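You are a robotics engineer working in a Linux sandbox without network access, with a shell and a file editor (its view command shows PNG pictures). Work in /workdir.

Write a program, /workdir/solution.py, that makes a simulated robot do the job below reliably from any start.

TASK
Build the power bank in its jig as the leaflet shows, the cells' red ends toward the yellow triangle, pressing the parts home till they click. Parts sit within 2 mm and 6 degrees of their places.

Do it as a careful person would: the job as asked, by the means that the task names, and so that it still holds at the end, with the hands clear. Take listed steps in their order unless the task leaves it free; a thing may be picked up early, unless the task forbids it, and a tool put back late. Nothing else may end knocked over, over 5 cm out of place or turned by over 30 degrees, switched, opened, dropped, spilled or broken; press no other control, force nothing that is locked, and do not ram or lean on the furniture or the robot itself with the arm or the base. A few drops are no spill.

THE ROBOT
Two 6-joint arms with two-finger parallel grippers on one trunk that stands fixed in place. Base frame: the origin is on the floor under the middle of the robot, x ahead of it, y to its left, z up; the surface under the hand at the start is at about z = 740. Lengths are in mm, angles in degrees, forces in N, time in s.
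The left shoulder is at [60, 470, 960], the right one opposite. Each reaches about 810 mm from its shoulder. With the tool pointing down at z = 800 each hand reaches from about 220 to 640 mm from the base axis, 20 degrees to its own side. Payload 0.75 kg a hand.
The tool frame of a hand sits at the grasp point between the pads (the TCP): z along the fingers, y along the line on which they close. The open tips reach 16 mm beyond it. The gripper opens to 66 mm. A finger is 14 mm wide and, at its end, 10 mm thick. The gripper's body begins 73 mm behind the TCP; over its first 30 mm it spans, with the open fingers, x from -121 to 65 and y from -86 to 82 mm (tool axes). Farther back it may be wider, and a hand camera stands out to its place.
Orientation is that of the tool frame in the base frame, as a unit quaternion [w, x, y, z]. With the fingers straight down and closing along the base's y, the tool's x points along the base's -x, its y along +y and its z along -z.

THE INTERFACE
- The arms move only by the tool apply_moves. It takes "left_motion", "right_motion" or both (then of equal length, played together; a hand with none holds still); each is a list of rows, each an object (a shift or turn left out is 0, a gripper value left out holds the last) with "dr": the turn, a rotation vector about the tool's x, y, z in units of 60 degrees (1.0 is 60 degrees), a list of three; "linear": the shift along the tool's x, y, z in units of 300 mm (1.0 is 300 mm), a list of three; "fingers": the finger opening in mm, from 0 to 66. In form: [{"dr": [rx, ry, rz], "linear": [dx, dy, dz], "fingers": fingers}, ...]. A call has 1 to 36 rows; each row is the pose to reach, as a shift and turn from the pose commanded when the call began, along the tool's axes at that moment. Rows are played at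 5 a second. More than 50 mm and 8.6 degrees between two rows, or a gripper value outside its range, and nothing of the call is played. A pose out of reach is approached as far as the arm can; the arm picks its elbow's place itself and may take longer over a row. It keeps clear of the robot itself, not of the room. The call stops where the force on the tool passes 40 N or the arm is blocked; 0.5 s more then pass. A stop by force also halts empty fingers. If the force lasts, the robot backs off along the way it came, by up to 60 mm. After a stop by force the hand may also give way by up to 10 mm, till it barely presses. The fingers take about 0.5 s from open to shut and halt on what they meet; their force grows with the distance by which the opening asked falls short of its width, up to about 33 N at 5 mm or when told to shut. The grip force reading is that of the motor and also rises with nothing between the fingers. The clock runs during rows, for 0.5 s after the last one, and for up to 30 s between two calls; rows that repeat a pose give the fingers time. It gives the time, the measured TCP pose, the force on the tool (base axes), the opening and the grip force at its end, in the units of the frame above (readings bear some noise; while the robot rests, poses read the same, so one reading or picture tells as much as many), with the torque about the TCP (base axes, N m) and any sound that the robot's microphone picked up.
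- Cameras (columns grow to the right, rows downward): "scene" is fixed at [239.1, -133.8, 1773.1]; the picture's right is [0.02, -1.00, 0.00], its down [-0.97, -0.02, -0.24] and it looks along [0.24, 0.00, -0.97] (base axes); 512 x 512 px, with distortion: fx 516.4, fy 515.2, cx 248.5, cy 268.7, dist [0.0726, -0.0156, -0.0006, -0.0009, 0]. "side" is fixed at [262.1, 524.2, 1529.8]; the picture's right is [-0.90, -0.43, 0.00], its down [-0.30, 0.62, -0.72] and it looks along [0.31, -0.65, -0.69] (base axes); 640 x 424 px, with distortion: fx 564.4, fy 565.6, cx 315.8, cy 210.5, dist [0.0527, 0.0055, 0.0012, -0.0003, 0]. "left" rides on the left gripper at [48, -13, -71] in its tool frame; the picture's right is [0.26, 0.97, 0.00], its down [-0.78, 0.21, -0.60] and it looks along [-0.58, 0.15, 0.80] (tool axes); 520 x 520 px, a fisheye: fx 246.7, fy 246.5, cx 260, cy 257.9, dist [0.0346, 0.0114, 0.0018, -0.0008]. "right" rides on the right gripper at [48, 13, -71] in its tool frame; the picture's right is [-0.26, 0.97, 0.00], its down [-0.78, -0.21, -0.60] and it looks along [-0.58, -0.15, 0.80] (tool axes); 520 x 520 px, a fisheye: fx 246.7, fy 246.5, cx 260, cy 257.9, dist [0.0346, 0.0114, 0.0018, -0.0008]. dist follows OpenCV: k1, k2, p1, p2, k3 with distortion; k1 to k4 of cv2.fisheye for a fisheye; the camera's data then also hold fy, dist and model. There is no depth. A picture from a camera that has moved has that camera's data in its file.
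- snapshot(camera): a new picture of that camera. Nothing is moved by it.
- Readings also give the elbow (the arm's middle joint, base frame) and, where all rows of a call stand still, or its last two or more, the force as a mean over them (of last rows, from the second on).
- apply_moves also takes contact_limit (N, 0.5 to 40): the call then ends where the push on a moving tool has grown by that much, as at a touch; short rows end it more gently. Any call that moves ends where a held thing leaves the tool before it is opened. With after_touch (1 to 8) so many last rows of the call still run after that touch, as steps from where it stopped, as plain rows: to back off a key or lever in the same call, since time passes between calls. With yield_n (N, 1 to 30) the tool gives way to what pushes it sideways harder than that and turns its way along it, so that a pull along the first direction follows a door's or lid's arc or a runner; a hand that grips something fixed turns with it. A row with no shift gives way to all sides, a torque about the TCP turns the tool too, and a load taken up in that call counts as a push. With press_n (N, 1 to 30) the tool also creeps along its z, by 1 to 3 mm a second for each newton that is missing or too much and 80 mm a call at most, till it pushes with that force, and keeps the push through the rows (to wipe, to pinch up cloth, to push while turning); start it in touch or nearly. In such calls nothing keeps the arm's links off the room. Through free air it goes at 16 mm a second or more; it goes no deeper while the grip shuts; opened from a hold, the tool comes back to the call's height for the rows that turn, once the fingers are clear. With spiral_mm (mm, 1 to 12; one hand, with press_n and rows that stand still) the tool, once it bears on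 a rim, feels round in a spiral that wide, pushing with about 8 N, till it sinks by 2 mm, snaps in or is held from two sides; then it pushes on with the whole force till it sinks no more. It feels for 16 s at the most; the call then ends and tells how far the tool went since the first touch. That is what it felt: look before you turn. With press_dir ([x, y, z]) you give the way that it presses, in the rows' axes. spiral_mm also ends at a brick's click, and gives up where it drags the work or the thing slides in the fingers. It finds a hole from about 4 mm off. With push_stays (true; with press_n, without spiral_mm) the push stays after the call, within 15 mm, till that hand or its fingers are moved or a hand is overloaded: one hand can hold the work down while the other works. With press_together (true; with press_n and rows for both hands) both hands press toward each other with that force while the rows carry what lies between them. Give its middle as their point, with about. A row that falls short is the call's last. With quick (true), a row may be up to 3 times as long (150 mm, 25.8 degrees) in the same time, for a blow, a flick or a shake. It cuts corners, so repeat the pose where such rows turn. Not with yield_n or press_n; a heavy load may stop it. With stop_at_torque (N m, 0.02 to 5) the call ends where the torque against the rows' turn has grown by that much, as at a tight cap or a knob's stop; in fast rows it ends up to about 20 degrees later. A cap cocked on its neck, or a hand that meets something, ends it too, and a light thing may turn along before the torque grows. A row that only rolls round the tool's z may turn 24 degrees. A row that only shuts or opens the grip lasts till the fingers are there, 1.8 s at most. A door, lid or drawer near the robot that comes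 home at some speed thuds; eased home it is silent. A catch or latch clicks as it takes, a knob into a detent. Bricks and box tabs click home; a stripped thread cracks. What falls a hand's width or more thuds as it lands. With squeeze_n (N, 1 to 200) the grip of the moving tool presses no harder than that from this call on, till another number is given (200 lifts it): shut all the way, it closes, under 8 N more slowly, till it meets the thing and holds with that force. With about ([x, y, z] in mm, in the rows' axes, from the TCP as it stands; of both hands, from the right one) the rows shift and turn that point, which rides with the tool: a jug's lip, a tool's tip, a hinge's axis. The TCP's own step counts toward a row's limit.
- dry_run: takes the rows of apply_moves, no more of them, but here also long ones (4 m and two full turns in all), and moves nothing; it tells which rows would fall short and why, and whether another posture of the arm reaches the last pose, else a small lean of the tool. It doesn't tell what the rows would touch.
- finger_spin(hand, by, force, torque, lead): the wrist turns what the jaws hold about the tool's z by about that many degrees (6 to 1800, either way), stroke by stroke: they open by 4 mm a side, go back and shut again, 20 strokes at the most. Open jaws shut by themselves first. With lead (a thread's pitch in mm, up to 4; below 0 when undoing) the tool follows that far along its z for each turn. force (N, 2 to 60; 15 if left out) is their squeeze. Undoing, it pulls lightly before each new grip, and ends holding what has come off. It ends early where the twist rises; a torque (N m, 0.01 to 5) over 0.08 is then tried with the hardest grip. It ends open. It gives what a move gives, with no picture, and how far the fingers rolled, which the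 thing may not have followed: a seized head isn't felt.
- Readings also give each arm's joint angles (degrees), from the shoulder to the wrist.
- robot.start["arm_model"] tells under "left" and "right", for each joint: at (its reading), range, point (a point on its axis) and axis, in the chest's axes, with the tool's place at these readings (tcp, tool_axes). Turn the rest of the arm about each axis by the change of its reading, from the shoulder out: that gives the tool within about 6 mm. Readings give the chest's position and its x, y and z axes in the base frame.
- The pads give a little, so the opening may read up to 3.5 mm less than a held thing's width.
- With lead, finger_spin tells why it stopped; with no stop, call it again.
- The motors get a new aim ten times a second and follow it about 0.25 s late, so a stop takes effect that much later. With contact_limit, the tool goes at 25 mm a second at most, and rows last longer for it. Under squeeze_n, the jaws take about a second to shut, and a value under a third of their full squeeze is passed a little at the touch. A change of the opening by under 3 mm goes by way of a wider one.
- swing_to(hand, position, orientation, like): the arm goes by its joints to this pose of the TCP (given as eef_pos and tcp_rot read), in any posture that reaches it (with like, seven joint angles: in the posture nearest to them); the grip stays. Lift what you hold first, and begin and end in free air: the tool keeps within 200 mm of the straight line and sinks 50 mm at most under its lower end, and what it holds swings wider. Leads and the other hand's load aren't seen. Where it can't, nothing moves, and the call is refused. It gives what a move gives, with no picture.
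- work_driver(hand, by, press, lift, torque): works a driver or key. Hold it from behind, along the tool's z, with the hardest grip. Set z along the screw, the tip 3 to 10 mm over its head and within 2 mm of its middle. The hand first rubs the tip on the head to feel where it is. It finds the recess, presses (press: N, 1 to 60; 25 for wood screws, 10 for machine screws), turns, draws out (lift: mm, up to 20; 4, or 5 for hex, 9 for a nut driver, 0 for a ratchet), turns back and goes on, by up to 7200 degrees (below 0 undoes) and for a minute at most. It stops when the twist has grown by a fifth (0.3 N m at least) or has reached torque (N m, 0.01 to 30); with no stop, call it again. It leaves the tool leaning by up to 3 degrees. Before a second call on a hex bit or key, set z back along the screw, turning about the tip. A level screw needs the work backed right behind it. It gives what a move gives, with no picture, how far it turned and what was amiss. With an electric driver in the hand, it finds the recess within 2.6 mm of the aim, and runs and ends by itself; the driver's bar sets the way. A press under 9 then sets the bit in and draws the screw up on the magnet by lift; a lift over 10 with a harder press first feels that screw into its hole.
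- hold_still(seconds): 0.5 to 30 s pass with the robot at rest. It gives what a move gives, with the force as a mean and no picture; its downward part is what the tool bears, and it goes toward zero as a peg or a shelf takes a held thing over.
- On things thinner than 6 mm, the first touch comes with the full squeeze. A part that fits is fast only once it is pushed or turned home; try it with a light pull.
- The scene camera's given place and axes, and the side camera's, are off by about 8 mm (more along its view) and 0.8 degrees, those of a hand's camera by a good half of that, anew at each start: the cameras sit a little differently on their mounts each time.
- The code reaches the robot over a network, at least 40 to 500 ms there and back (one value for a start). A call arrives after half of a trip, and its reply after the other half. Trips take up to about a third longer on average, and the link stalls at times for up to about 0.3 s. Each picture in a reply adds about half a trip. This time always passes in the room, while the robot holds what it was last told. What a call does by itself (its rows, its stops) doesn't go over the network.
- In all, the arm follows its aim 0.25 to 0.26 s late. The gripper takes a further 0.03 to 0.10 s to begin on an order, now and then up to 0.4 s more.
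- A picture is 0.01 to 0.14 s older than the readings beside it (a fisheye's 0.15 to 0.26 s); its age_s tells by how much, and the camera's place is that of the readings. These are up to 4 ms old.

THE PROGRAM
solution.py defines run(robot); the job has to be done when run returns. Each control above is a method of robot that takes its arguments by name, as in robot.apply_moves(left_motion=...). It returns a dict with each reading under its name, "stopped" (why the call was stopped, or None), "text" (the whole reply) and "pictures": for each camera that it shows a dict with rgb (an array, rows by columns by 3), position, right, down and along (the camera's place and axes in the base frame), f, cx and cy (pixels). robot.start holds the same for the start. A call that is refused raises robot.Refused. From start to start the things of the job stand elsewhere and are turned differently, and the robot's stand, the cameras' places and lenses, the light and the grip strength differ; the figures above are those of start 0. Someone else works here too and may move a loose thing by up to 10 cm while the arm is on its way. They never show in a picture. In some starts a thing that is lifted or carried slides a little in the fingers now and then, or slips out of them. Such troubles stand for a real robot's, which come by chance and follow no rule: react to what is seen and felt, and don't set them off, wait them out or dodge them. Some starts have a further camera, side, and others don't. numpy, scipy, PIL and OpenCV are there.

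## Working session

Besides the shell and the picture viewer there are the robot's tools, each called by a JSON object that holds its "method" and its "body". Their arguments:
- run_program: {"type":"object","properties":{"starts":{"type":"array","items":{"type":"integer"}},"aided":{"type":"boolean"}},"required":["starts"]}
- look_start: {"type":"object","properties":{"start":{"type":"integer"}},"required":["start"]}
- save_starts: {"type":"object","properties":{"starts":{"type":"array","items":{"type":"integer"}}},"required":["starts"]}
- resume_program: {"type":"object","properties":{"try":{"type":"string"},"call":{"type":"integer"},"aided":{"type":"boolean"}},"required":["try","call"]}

Start 0 reads:
clock: 0.0
left_eef_pos: [288.7, 27.1, 1037.3]
left_tcp_rot: [-0.003, 0.0, 1.0, 0.006]
left_force: [-0.1, 1.4, 0.1]
left_moment: [0.02, 0.01, 0.0]
left_finger_gap: 66.0
left_grasp_force: 0.1
left_joint angles: [62.7, 31.0, 0.0, 49.3, 0.0, 100.5, 62.7]
left_elbow: [154.5, 287.4, 1185.3]
right_eef_pos: [397.9, -321.3, 985.9]
right_tcp_rot: [-0.004, -0.002, 1.0, -0.003]
right_force: [0.9, 0.1, 0.3]
right_moment: [0.04, -0.01, -0.01]
right_finger_gap: 65.9
right_grasp_force: 0.1
right_joint angles: [23.8, 3.8, 0.0, 99.6, 0.0, 77.2, 23.6]
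right_elbow: [131.2, -442.8, 1255.0]
chest position: [0.0, 0.1, 960.0]
chest axes: [[1.0, 0.0, 0.0], [0.0, 1.0, 0.0], [0.0, 0.0, 1.0]]
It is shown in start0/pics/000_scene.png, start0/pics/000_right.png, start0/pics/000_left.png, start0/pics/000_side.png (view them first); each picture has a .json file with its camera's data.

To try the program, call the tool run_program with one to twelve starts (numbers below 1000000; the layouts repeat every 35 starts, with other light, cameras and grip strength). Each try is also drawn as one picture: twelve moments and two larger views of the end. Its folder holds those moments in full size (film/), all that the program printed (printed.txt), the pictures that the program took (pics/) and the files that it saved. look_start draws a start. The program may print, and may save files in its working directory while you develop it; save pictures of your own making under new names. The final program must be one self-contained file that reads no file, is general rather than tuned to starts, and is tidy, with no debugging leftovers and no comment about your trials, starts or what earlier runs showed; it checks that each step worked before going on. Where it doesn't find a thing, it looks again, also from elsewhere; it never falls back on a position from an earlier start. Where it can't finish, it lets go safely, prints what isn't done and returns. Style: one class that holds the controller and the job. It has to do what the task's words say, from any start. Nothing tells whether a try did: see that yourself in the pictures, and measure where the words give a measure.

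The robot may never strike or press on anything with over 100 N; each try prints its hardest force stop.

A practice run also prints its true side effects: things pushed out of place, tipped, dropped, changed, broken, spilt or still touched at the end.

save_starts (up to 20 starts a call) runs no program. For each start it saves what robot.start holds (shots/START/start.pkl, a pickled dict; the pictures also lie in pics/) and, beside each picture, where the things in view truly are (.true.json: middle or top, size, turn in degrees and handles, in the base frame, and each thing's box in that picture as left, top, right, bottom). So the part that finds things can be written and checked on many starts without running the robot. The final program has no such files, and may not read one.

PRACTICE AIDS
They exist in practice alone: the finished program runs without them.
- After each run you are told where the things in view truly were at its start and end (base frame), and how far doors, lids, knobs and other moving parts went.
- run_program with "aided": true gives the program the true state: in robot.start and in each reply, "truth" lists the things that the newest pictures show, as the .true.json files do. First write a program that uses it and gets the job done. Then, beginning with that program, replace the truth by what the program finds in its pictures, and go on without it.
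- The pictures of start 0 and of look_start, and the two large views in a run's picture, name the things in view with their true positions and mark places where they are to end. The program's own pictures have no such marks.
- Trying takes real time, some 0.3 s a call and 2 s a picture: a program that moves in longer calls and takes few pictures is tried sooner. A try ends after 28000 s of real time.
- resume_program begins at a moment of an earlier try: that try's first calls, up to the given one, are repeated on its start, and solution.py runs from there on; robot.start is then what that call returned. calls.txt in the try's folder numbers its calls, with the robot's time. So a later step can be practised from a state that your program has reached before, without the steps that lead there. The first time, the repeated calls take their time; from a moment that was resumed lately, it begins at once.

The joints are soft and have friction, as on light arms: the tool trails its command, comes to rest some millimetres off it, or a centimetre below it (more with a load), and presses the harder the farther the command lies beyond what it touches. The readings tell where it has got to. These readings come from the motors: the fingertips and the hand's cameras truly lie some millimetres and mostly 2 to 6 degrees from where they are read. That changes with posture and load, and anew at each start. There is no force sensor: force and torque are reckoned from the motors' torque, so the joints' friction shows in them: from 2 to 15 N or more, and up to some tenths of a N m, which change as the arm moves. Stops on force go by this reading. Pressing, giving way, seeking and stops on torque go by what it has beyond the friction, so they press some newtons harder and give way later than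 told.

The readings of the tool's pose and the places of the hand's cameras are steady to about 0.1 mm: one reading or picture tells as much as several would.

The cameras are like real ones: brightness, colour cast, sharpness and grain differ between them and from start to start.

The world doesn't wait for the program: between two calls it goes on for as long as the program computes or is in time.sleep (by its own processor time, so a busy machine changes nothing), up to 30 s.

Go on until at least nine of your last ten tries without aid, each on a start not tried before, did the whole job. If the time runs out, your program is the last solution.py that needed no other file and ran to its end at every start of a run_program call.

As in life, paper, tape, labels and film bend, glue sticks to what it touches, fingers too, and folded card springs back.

```bash
cd /workdir; ls -laR . | head -60; cat start0/pics/*.json; nproc; free -g
```

```text
.:
total 16
drwxr-xr-x  4 agent agent 4096 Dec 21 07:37 .
drwxr-xr-x 22 root  root  4096 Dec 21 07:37 ..
drwxr-xr-x  2 agent agent 4096 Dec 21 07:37 pics
drwxr-xr-x  3 agent agent 4096 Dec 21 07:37 start0

./pics:
total 8
drwxr-xr-x 2 agent agent 4096 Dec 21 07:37 .
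drwxr-xr-x 4 agent agent 4096 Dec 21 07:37 ..

./start0:
total 12
drwxr-xr-x 3 agent agent 4096 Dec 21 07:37 .
drwxr-xr-x 4 agent agent 4096 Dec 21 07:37 ..
drwxr-xr-x 2 agent agent 4096 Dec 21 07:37 pics

./start0/pics:
total 1440
drwxr-xr-x 2 agent agent   4096 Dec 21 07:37 .
drwxr-xr-x 3 agent agent   4096 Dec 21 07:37 ..
-rw-r--r-- 1 agent agent    268 Jan  1  1970 000_left.json
-rw-r--r-- 1 agent agent 350533 Jan  1  1970 000_left.png
-rw-r--r-- 1 agent agent    275 Jan  1  1970 000_right.json
-rw-r--r-- 1 agent agent 353649 Jan  1  1970 000_right.png
-rw-r--r-- 1 agent agent    277 Jan  1  1970 000_scene.json
-rw-r--r-- 1 agent agent 342151 Jan  1  1970 000_scene.png
-rw-r--r-- 1 agent agent    272 Jan  1  1970 000_side.json
-rw-r--r-- 1 agent agent 395229 Jan  1  1970 000_side.png
{"position": [240.5, 13.0, 1108.0], "right": [-0.2566, 0.9664, 0.0106], "down": [0.7784, 0.2001, 0.595], "along": [0.573, 0.161, -0.8037], "f": 246.7, "cx": 260.0, "cy": 257.9, "fy": 246.5, "dist": [0.0346, 0.0114, 0.0018, -0.0008], "model": "fisheye", "age_s": 0.183}{"position": [350.4, -308.7, 1058.1], "right": [0.2526, 0.9676, -0.0088], "down": [0.7816, -0.1986, 0.5915], "along": [0.5705, -0.1562, -0.8064], "f": 246.7, "cx": 260.0, "cy": 257.9, "fy": 246.5, "dist": [0.0346, 0.0114, 0.0018, -0.0008], "model": "fisheye", "age_s": 0.203}{"position": [239.1, -133.8, 1773.1], "right": [0.0197, -0.9998, 0.0], "down": [-0.9716, -0.0192, -0.2358], "along": [0.2358, 0.0047, -0.9718], "f": 516.4, "cx": 248.5, "cy": 268.7, "fy": 515.2, "dist": [0.0726, -0.0156, -0.0006, -0.0009, 0], "model": "radial", "age_s": 0.111}{"position": [262.1, 524.2, 1529.8], "right": [-0.903, -0.4297, 0.0], "down": [-0.2969, 0.624, -0.7228], "along": [0.3106, -0.6527, -0.691], "f": 564.4, "cx": 315.8, "cy": 210.5, "fy":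 565.6, "dist": [0.0527, 0.0055, 0.0012, -0.0003, 0], "model": "radial", "age_s": 0.122}2
               total        used        free      shared  buff/cache   available
Mem:               3           0           3           0           0           3
Swap:              0           0           0
```

View /workdir/start0/pics/000_scene.png

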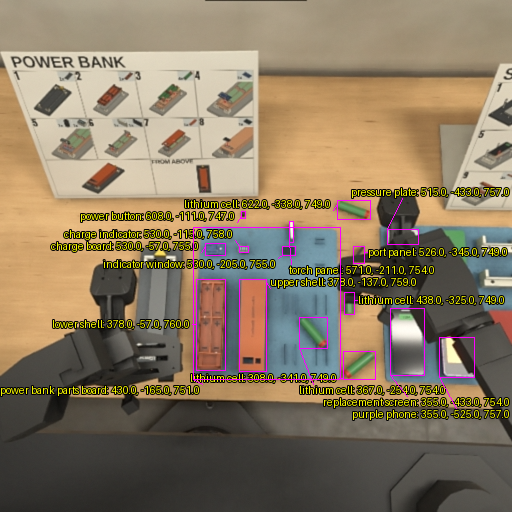

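View /workdir/start0/pics/000_right.png

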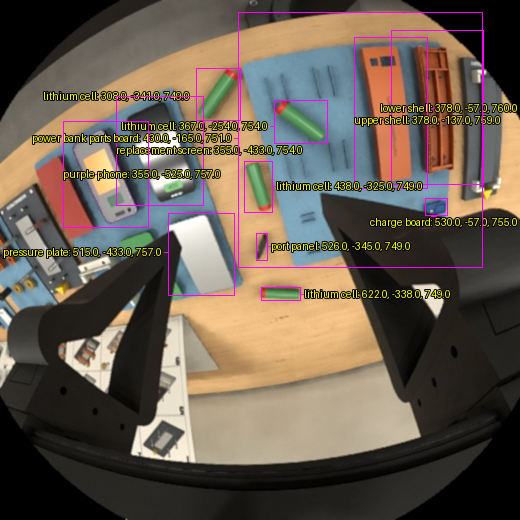

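View /workdir/start0/pics/000_left.png

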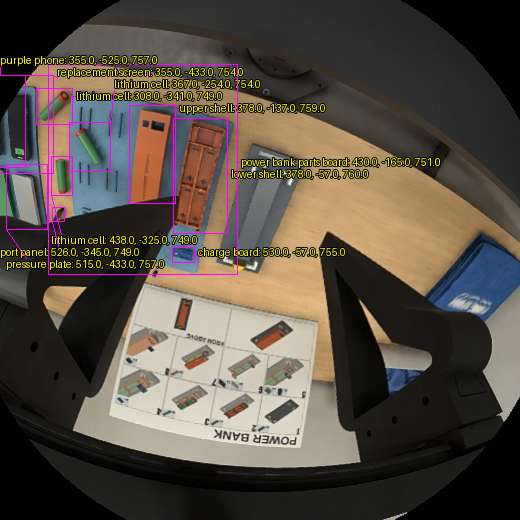

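View /workdir/start0/pics/000_side.png

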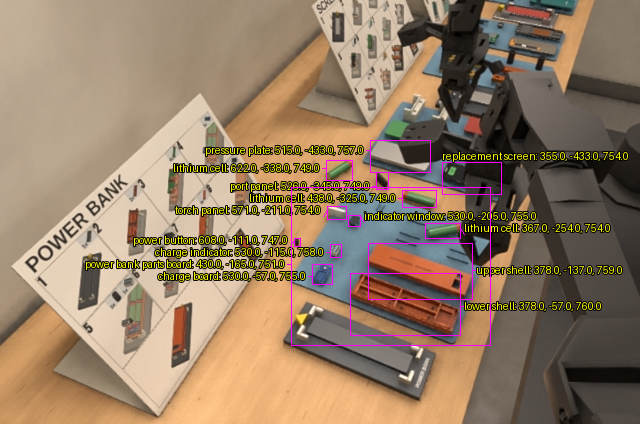

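{"method": "save_starts", "body": {"starts": [0,1,2,3,4,5,6,7,8,9,10,11,12,13,14,15,16,17,18,19]}}

```text
shots/0: start.pkl, pics/000_scene.true.json, pics/000_right.true.json, pics/000_left.true.json, pics/000_side.true.json
shots/1: start.pkl, pics/000_scene.true.json, pics/000_right.true.json, pics/000_left.true.json, pics/000_side.true.json
shots/2: start.pkl, pics/000_scene.true.json, pics/000_right.true.json, pics/000_left.true.json, pics/000_side.true.json
shots/3: start.pkl, pics/000_scene.true.json, pics/000_right.true.json, pics/000_left.true.json, pics/000_side.true.json
shots/4: start.pkl, pics/000_scene.true.json, pics/000_right.true.json, pics/000_left.true.json, pics/000_side.true.json
shots/5: start.pkl, pics/000_scene.true.json, pics/000_right.true.json, pics/000_left.true.json, pics/000_side.true.json
shots/6: start.pkl, pics/000_scene.true.json, pics/000_right.true.json, pics/000_left.true.json, pics/000_side.true.json
shots/7: start.pkl, pics/000_scene.true.json, pics/000_right.true.json, pics/000_left.true.json, pics/000_side.true.json
shots/8: start.pkl, pics/000_scene.true.json, pics/000_right.true.json, pics/000_left.true.json, pics/000_side.true.json
shots/9: start.pkl, pics/000_scene.true.json, pics/000_right.true.json, pics/000_left.true.json, pics/000_side.true.json
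shots/10: start.pkl, pics/000_scene.true.json, pics/000_right.true.json, pics/000_left.true.json, pics/000_side.true.json
shots/11: start.pkl, pics/000_scene.true.json, pics/000_right.true.json, pics/000_left.true.json, pics/000_side.true.json
shots/12: start.pkl, pics/000_scene.true.json, pics/000_right.true.json, pics/000_left.true.json, pics/000_side.true.json
shots/13: start.pkl, pics/000_scene.true.json, pics/000_right.true.json, pics/000_left.true.json, pics/000_side.true.json
shots/14: start.pkl, pics/000_scene.true.json, pics/000_right.true.json, pics/000_left.true.json, pics/000_side.true.json
shots/15: start.pkl, pics/000_scene.true.json, pics/000_right.true.json, pics/000_left.true.json, pics/000_side.true.json
shots/16: start.pkl, pics/000_scene.true.json, pics/000_right.true.json, pics/000_left.true.json, pics/000_side.true.json
shots/17: start.pkl, pics/000_scene.true.json, pics/000_right.true.json, pics/000_left.true.json, pics/000_side.true.json
shots/18: start.pkl, pics/000_scene.true.json, pics/000_right.true.json, pics/000_left.true.json, pics/000_side.true.json
shots/19: start.pkl, pics/000_scene.true.json, pics/000_right.true.json, pics/000_left.true.json, pics/000_side.true.json
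```

```bash
cd /workdir; ls -R shots | head -40; cat shots/0/pics/*scene.true.json; python3 -c "
import pickle
d=pickle.load(open('shots/0/start.pkl','rb'))
for k,v in d.items():
    if k!='pictures': print(k,':',v)
"
```

```text
shots:
0
1
10
11
12
13
14
15
16
17
18
19
2
3
4
5
6
7
8
9

shots/0:
pics
start.pkl

shots/0/pics:
000_left.json
000_left.png
000_left.true.json
000_right.json
000_right.png
000_right.true.json
000_scene.json
000_scene.png
000_scene.true.json
000_side.json
000_side.png
000_side.true.json

{"time_s": 0.0, "things": [{"name": "lower shell", "centre": [378.0, -57.0, 760.0], "size": [48.0, 176.0, 14.0], "yaw": -90.0, "tilt": 0, "foot_top_z": [753.0, 766.0], "box": [196, 279, 225, 370]}, {"name": "upper shell", "centre": [378.0, -137.0, 759.0], "size": [48.0, 176.0, 11.0], "yaw": -90.0, "tilt": 0, "foot_top_z": [753.0, 764.0], "box": [239, 279, 266, 371]}, {"name": "lithium cell", "centre": [308.0, -341.0, 749.0], "size": [18.0, 65.0, 18.0], "yaw": 39.0, "tilt": 0, "foot_top_z": [740.0, 758.0], "box": [343, 351, 375, 379]}, {"name": "lithium cell", "centre": [622.0, -338.0, 749.0], "size": [18.0, 65.0, 18.0], "yaw": 160.0, "tilt": 0, "foot_top_z": [740.0, 758.0], "box": [337, 200, 370, 219]}, {"name": "lithium cell", "centre": [438.0, -325.0, 749.0], "size": [18.0, 65.0, 18.0], "yaw": -89.0, "tilt": 0, "foot_top_z": [740.0, 758.0], "box": [344, 292, 354, 314]}, {"name": "lithium cell", "centre": [367.0, -254.0, 754.0], "size": [18.0, 65.0, 18.0], "yaw": 131.0, "tilt": 0, "foot_top_z": [745.0, 763.0], "box": [299, 317, 327, 348]}, {"name": "charge board", "centre": [530.0, -57.0, 755.0], "size": [40.0, 22.0, 5.0], "yaw": -90.0, "tilt": 0, "foot_top_z": [753.0, 758.0], "box": [205, 243, 225, 255]}, {"name": "charge indicator", "centre": [530.0, -115.0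, 758.0], "size": [20.0, 12.0, 10.0], "yaw": -90.0, "tilt": 0, "foot_top_z": [753.0, 763.0], "box": [239, 246, 248, 252]}, {"name": "power button", "centre": [608.0, -111.0, 747.0], "size": [9.0, 9.0, 15.0], "yaw": -110.0, "tilt": 0, "foot_top_z": [740.0, 755.0], "box": [241, 211, 245, 218]}, {"name": "indicator window", "centre": [530.0, -205.0, 755.0], "size": [25.0, 17.0, 3.0], "yaw": -90.0, "tilt": 0, "foot_top_z": [753.0, 756.0], "box": [282, 246, 295, 255]}, {"name": "port panel", "centre": [526.0, -345.0, 749.0], "size": [39.0, 6.0, 19.0], "yaw": -34.0, "tilt": 0, "foot_top_z": [740.0, 759.0], "box": [353, 246, 364, 263]}, {"name": "torch panel", "centre": [571.0, -211.0, 754.0], "size": [39.0, 6.0, 19.0], "yaw": -177.0, "tilt": 0, "foot_top_z": [745.0, 764.0], "box": [289, 221, 293, 242]}, {"name": "replacement screen", "centre": [355.0, -433.0, 754.0], "size": [57.0, 125.0, 2.0], "yaw": -90.0, "tilt": 0, "foot_top_z": [753.0, 755.0], "box": [390, 308, 424, 375]}, {"name": "pressure plate", "centre": [515.0, -433.0, 757.0], "size": [60.0, 128.0, 8.0], "yaw": -90.0, "tilt": 0, "foot_top_z": [753.0, 761.0], "box": [387, 229, 418, 244]}, {"name": "power bank parts board", "centre": [430.0, -165.0, 751.0], "size": [280.0, 300.0, 23.0], "yaw": -90.0, "tilt": 0, "foot_top_z": [740.0, 763.0], "box": [193, 227, 340, 379]}, {"name": "purple phone", "centre": [355.0, -525.0, 757.0], "size": [60.0, 128.0, 8.0], "yaw": -90.0, "tilt": 0, "foot_top_z": [753.0, 761.0], "box": [439, 337, 474, 377]}]}stopped : None
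text : clock: 0.0
left_eef_pos: [288.7, 27.1, 1037.3]
left_tcp_rot: [-0.003, 0.0, 1.0, 0.006]
left_force: [-0.1, 1.4, 0.1]
left_moment: [0.02, 0.01, 0.0]
left_finger_gap: 66.0
left_grasp_force: 0.1
left_joint angles: [62.7, 31.0, 0.0, 49.3, 0.0, 100.5, 62.7]
left_elbow: [154.5, 287.4, 1185.3]
right_eef_pos: [397.9, -321.3, 985.9]
right_tcp_rot: [-0.004, -0.002, 1.0, -0.003]
right_force: [0.9, 0.1, 0.3]
right_moment: [0.04, -0.01, -0.01]
right_finger_gap: 65.9
right_grasp_force: 0.1
right_joint angles: [23.8, 3.8, 0.0, 99.6, 0.0, 77.2, 23.6]
right_elbow: [131.2, -442.8, 1255.0]
chest position: [0.0, 0.1, 960.0]
chest axes: [[1.0, 0.0, 0.0], [0.0, 1.0, 0.0], [0.0, 0.0, 1.0]]
clock : 0.0
left_eef_pos : [288.7, 27.1, 1037.3]
left_tcp_rot : [-0.003, 0.0, 1.0, 0.006]
left_force : [-0.1, 1.4, 0.1]
left_moment : [0.02, 0.01, 0.0]
left_finger_gap : 66.0
left_grasp_force : 0.1
left_joint angles : [62.7, 31.0, 0.0, 49.3, 0.0, 100.5, 62.7]
left_elbow : [154.5, 287.4, 1185.3]
right_eef_pos : [397.9, -321.3, 985.9]
right_tcp_rot : [-0.004, -0.002, 1.0, -0.003]
right_force : [0.9, 0.1, 0.3]
right_moment : [0.04, -0.01, -0.01]
right_finger_gap : 65.9
right_grasp_force : 0.1
right_joint angles : [23.8, 3.8, 0.0, 99.6, 0.0, 77.2, 23.6]
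right_elbow : [131.2, -442.8, 1255.0]
chest position : [0.0, 0.1, 960.0]
chest axes : [[1.0, 0.0, 0.0], [0.0, 1.0, 0.0], [0.0, 0.0, 1.0]]
arm_model : {'left': {'at': [62.7, 30.98, 0.0, 49.29, 0.01, 100.48, 62.65], 'range': [[-175.0, 175.0], [-104.0, 70.0], [0.0, 0.0], [2.0, 178.0], [-175.0, 175.0], [-105.0, 126.0], [-175.0, 175.0]], 'point': [[60.0, 470.0, -48.1], [60.0, 470.0, 0.0], [60.0, 470.0, 0.0], [154.2, 287.4, 226.6], [244.7, 112.2, 260.4], [289.9, 24.7, 277.3], [289.2, 25.9, 172.5]], 'axis': [[0.0, 0.0, -1.0], [0.8886, 0.4587, 0.0], [0.0, 0.0, 0.0], [0.8886, 0.4587, 0.0], [-0.4521, 0.8758, -0.169], [0.8886, 0.4586, -0.0001], [0.0061, -0.0116, 0.9999]], 'slides': [False, False, False, False, False, False, False], 'tcp': [288.7, 27.0, 77.5], 'tool_axes': [[-1.0, 0.0, 0.0053], [0.0001, 0.9999, 0.0116], [-0.0053, 0.0116, -0.9999]]}, 'right': {'at': [23.77, 3.82, 0.0, 99.58, -0.02, 77.21, 23.57], 'range': [[-175.0, 175.0], [-104.0, 70.0], [0.0, 0.0], [2.0, 178.0], [-175.0, 175.0], [-105.0, 126.0], [-175.0, 175.0]], 'point': [[60.0, -470.0, -48.0], [60.0, -470.0, 0.0], [60.0, -470.0, 0.0], [132.7, -438.0, 295.4], [310.7, -359.6, 249.0], [399.7, -320.4, 225.9], [398.7, -320.9, 121.1]], 'axis': [[0.0, 0.0, 1.0], [-0.403, 0.9152, 0.0], [0.0, 0.0, 0.0], [-0.403, 0.9152, 0.0], [0.8903, 0.3921, -0.2317], [-0.4031, 0.9152, -0.0004], [-0.0095, -0.0046, -0.9999]], 'slides': [False, False, False, False, False, False, False], 'tcp': [397.9, -321.3, 26.1], 'tool_axes': [[-1.0, -0.0028, 0.0087], [-0.0028, 1.0, -0.0046], [-0.0087, -0.0046, -1.0]]}}
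```

{"method": "save_starts", "body": {"starts": [20,21,22,23,24,25,26,27,28,29,30,31,32,33,34]}}

```text
shots/20: start.pkl, pics/000_scene.true.json, pics/000_right.true.json, pics/000_left.true.json, pics/000_side.true.json
shots/21: start.pkl, pics/000_scene.true.json, pics/000_right.true.json, pics/000_left.true.json, pics/000_side.true.json
shots/22: start.pkl, pics/000_scene.true.json, pics/000_right.true.json, pics/000_left.true.json, pics/000_side.true.json
shots/23: start.pkl, pics/000_scene.true.json, pics/000_right.true.json, pics/000_left.true.json, pics/000_side.true.json
shots/24: start.pkl, pics/000_scene.true.json, pics/000_right.true.json, pics/000_left.true.json, pics/000_side.true.json
shots/25: start.pkl, pics/000_scene.true.json, pics/000_right.true.json, pics/000_left.true.json, pics/000_side.true.json
shots/26: start.pkl, pics/000_scene.true.json, pics/000_right.true.json, pics/000_left.true.json, pics/000_side.true.json
shots/27: start.pkl, pics/000_scene.true.json, pics/000_right.true.json, pics/000_left.true.json, pics/000_side.true.json
shots/28: start.pkl, pics/000_scene.true.json, pics/000_right.true.json, pics/000_left.true.json, pics/000_side.true.json
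shots/29: start.pkl, pics/000_scene.true.json, pics/000_right.true.json, pics/000_left.true.json, pics/000_side.true.json
shots/30: start.pkl, pics/000_scene.true.json, pics/000_right.true.json, pics/000_left.true.json, pics/000_side.true.json
shots/31: start.pkl, pics/000_scene.true.json, pics/000_right.true.json, pics/000_left.true.json, pics/000_side.true.json
shots/32: start.pkl, pics/000_scene.true.json, pics/000_right.true.json, pics/000_left.true.json, pics/000_side.true.json
shots/33: start.pkl, pics/000_scene.true.json, pics/000_right.true.json, pics/000_left.true.json, pics/000_side.true.json
shots/34: start.pkl, pics/000_scene.true.json, pics/000_right.true.json, pics/000_left.true.json, pics/000_side.true.json
```

```bash
cd /workdir; cat > tools_montage.py <<'E'
import sys,cv2,numpy as np
def mont(files,out,cols,scale=1.0,crop=None,labels=None):
    ims=[]
    for i,f in enumerate(files):
        im=cv2.imread(f) if isinstance(f,str) else f.copy()
        if crop: im=im[crop[1]:crop[3],crop[0]:crop[2]]
        if scale!=1: im=cv2.resize(im,None,fx=scale,fy=scale,interpolation=cv2.INTER_CUBIC if scale>1 else cv2.INTER_AREA)
        im=np.ascontiguousarray(im)
        if labels: cv2.putText(im,str(labels[i]),(4,16),0,0.55,(0,255,255),2)
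        ims.append(im)
    h=max(i.shape[0] for i in ims);w=max(i.shape[1] for i in ims)
    rows=(len(ims)+cols-1)//cols
    M=np.zeros((rows*h,cols*w,3),np.uint8)
    for k,i in enumerate(ims): M[k//cols*h:k//cols*h+i.shape[0],k%cols*w:k%cols*w+i.shape[1]]=i
    cv2.imwrite(out,M)
E
mkdir -p v; python3 -c "
from tools_montage import *
mont([f'shots/{i}/pics/000_scene.png' for i in range(12)],'v/a.png',4,labels=range(12))
mont(['shots/0/pics/000_scene.png'],'v/b.png',1,scale=6,crop=(0,45,270,205))
"; ls shots/*/pics/000_side.png | wc -l
```

```text
35
```

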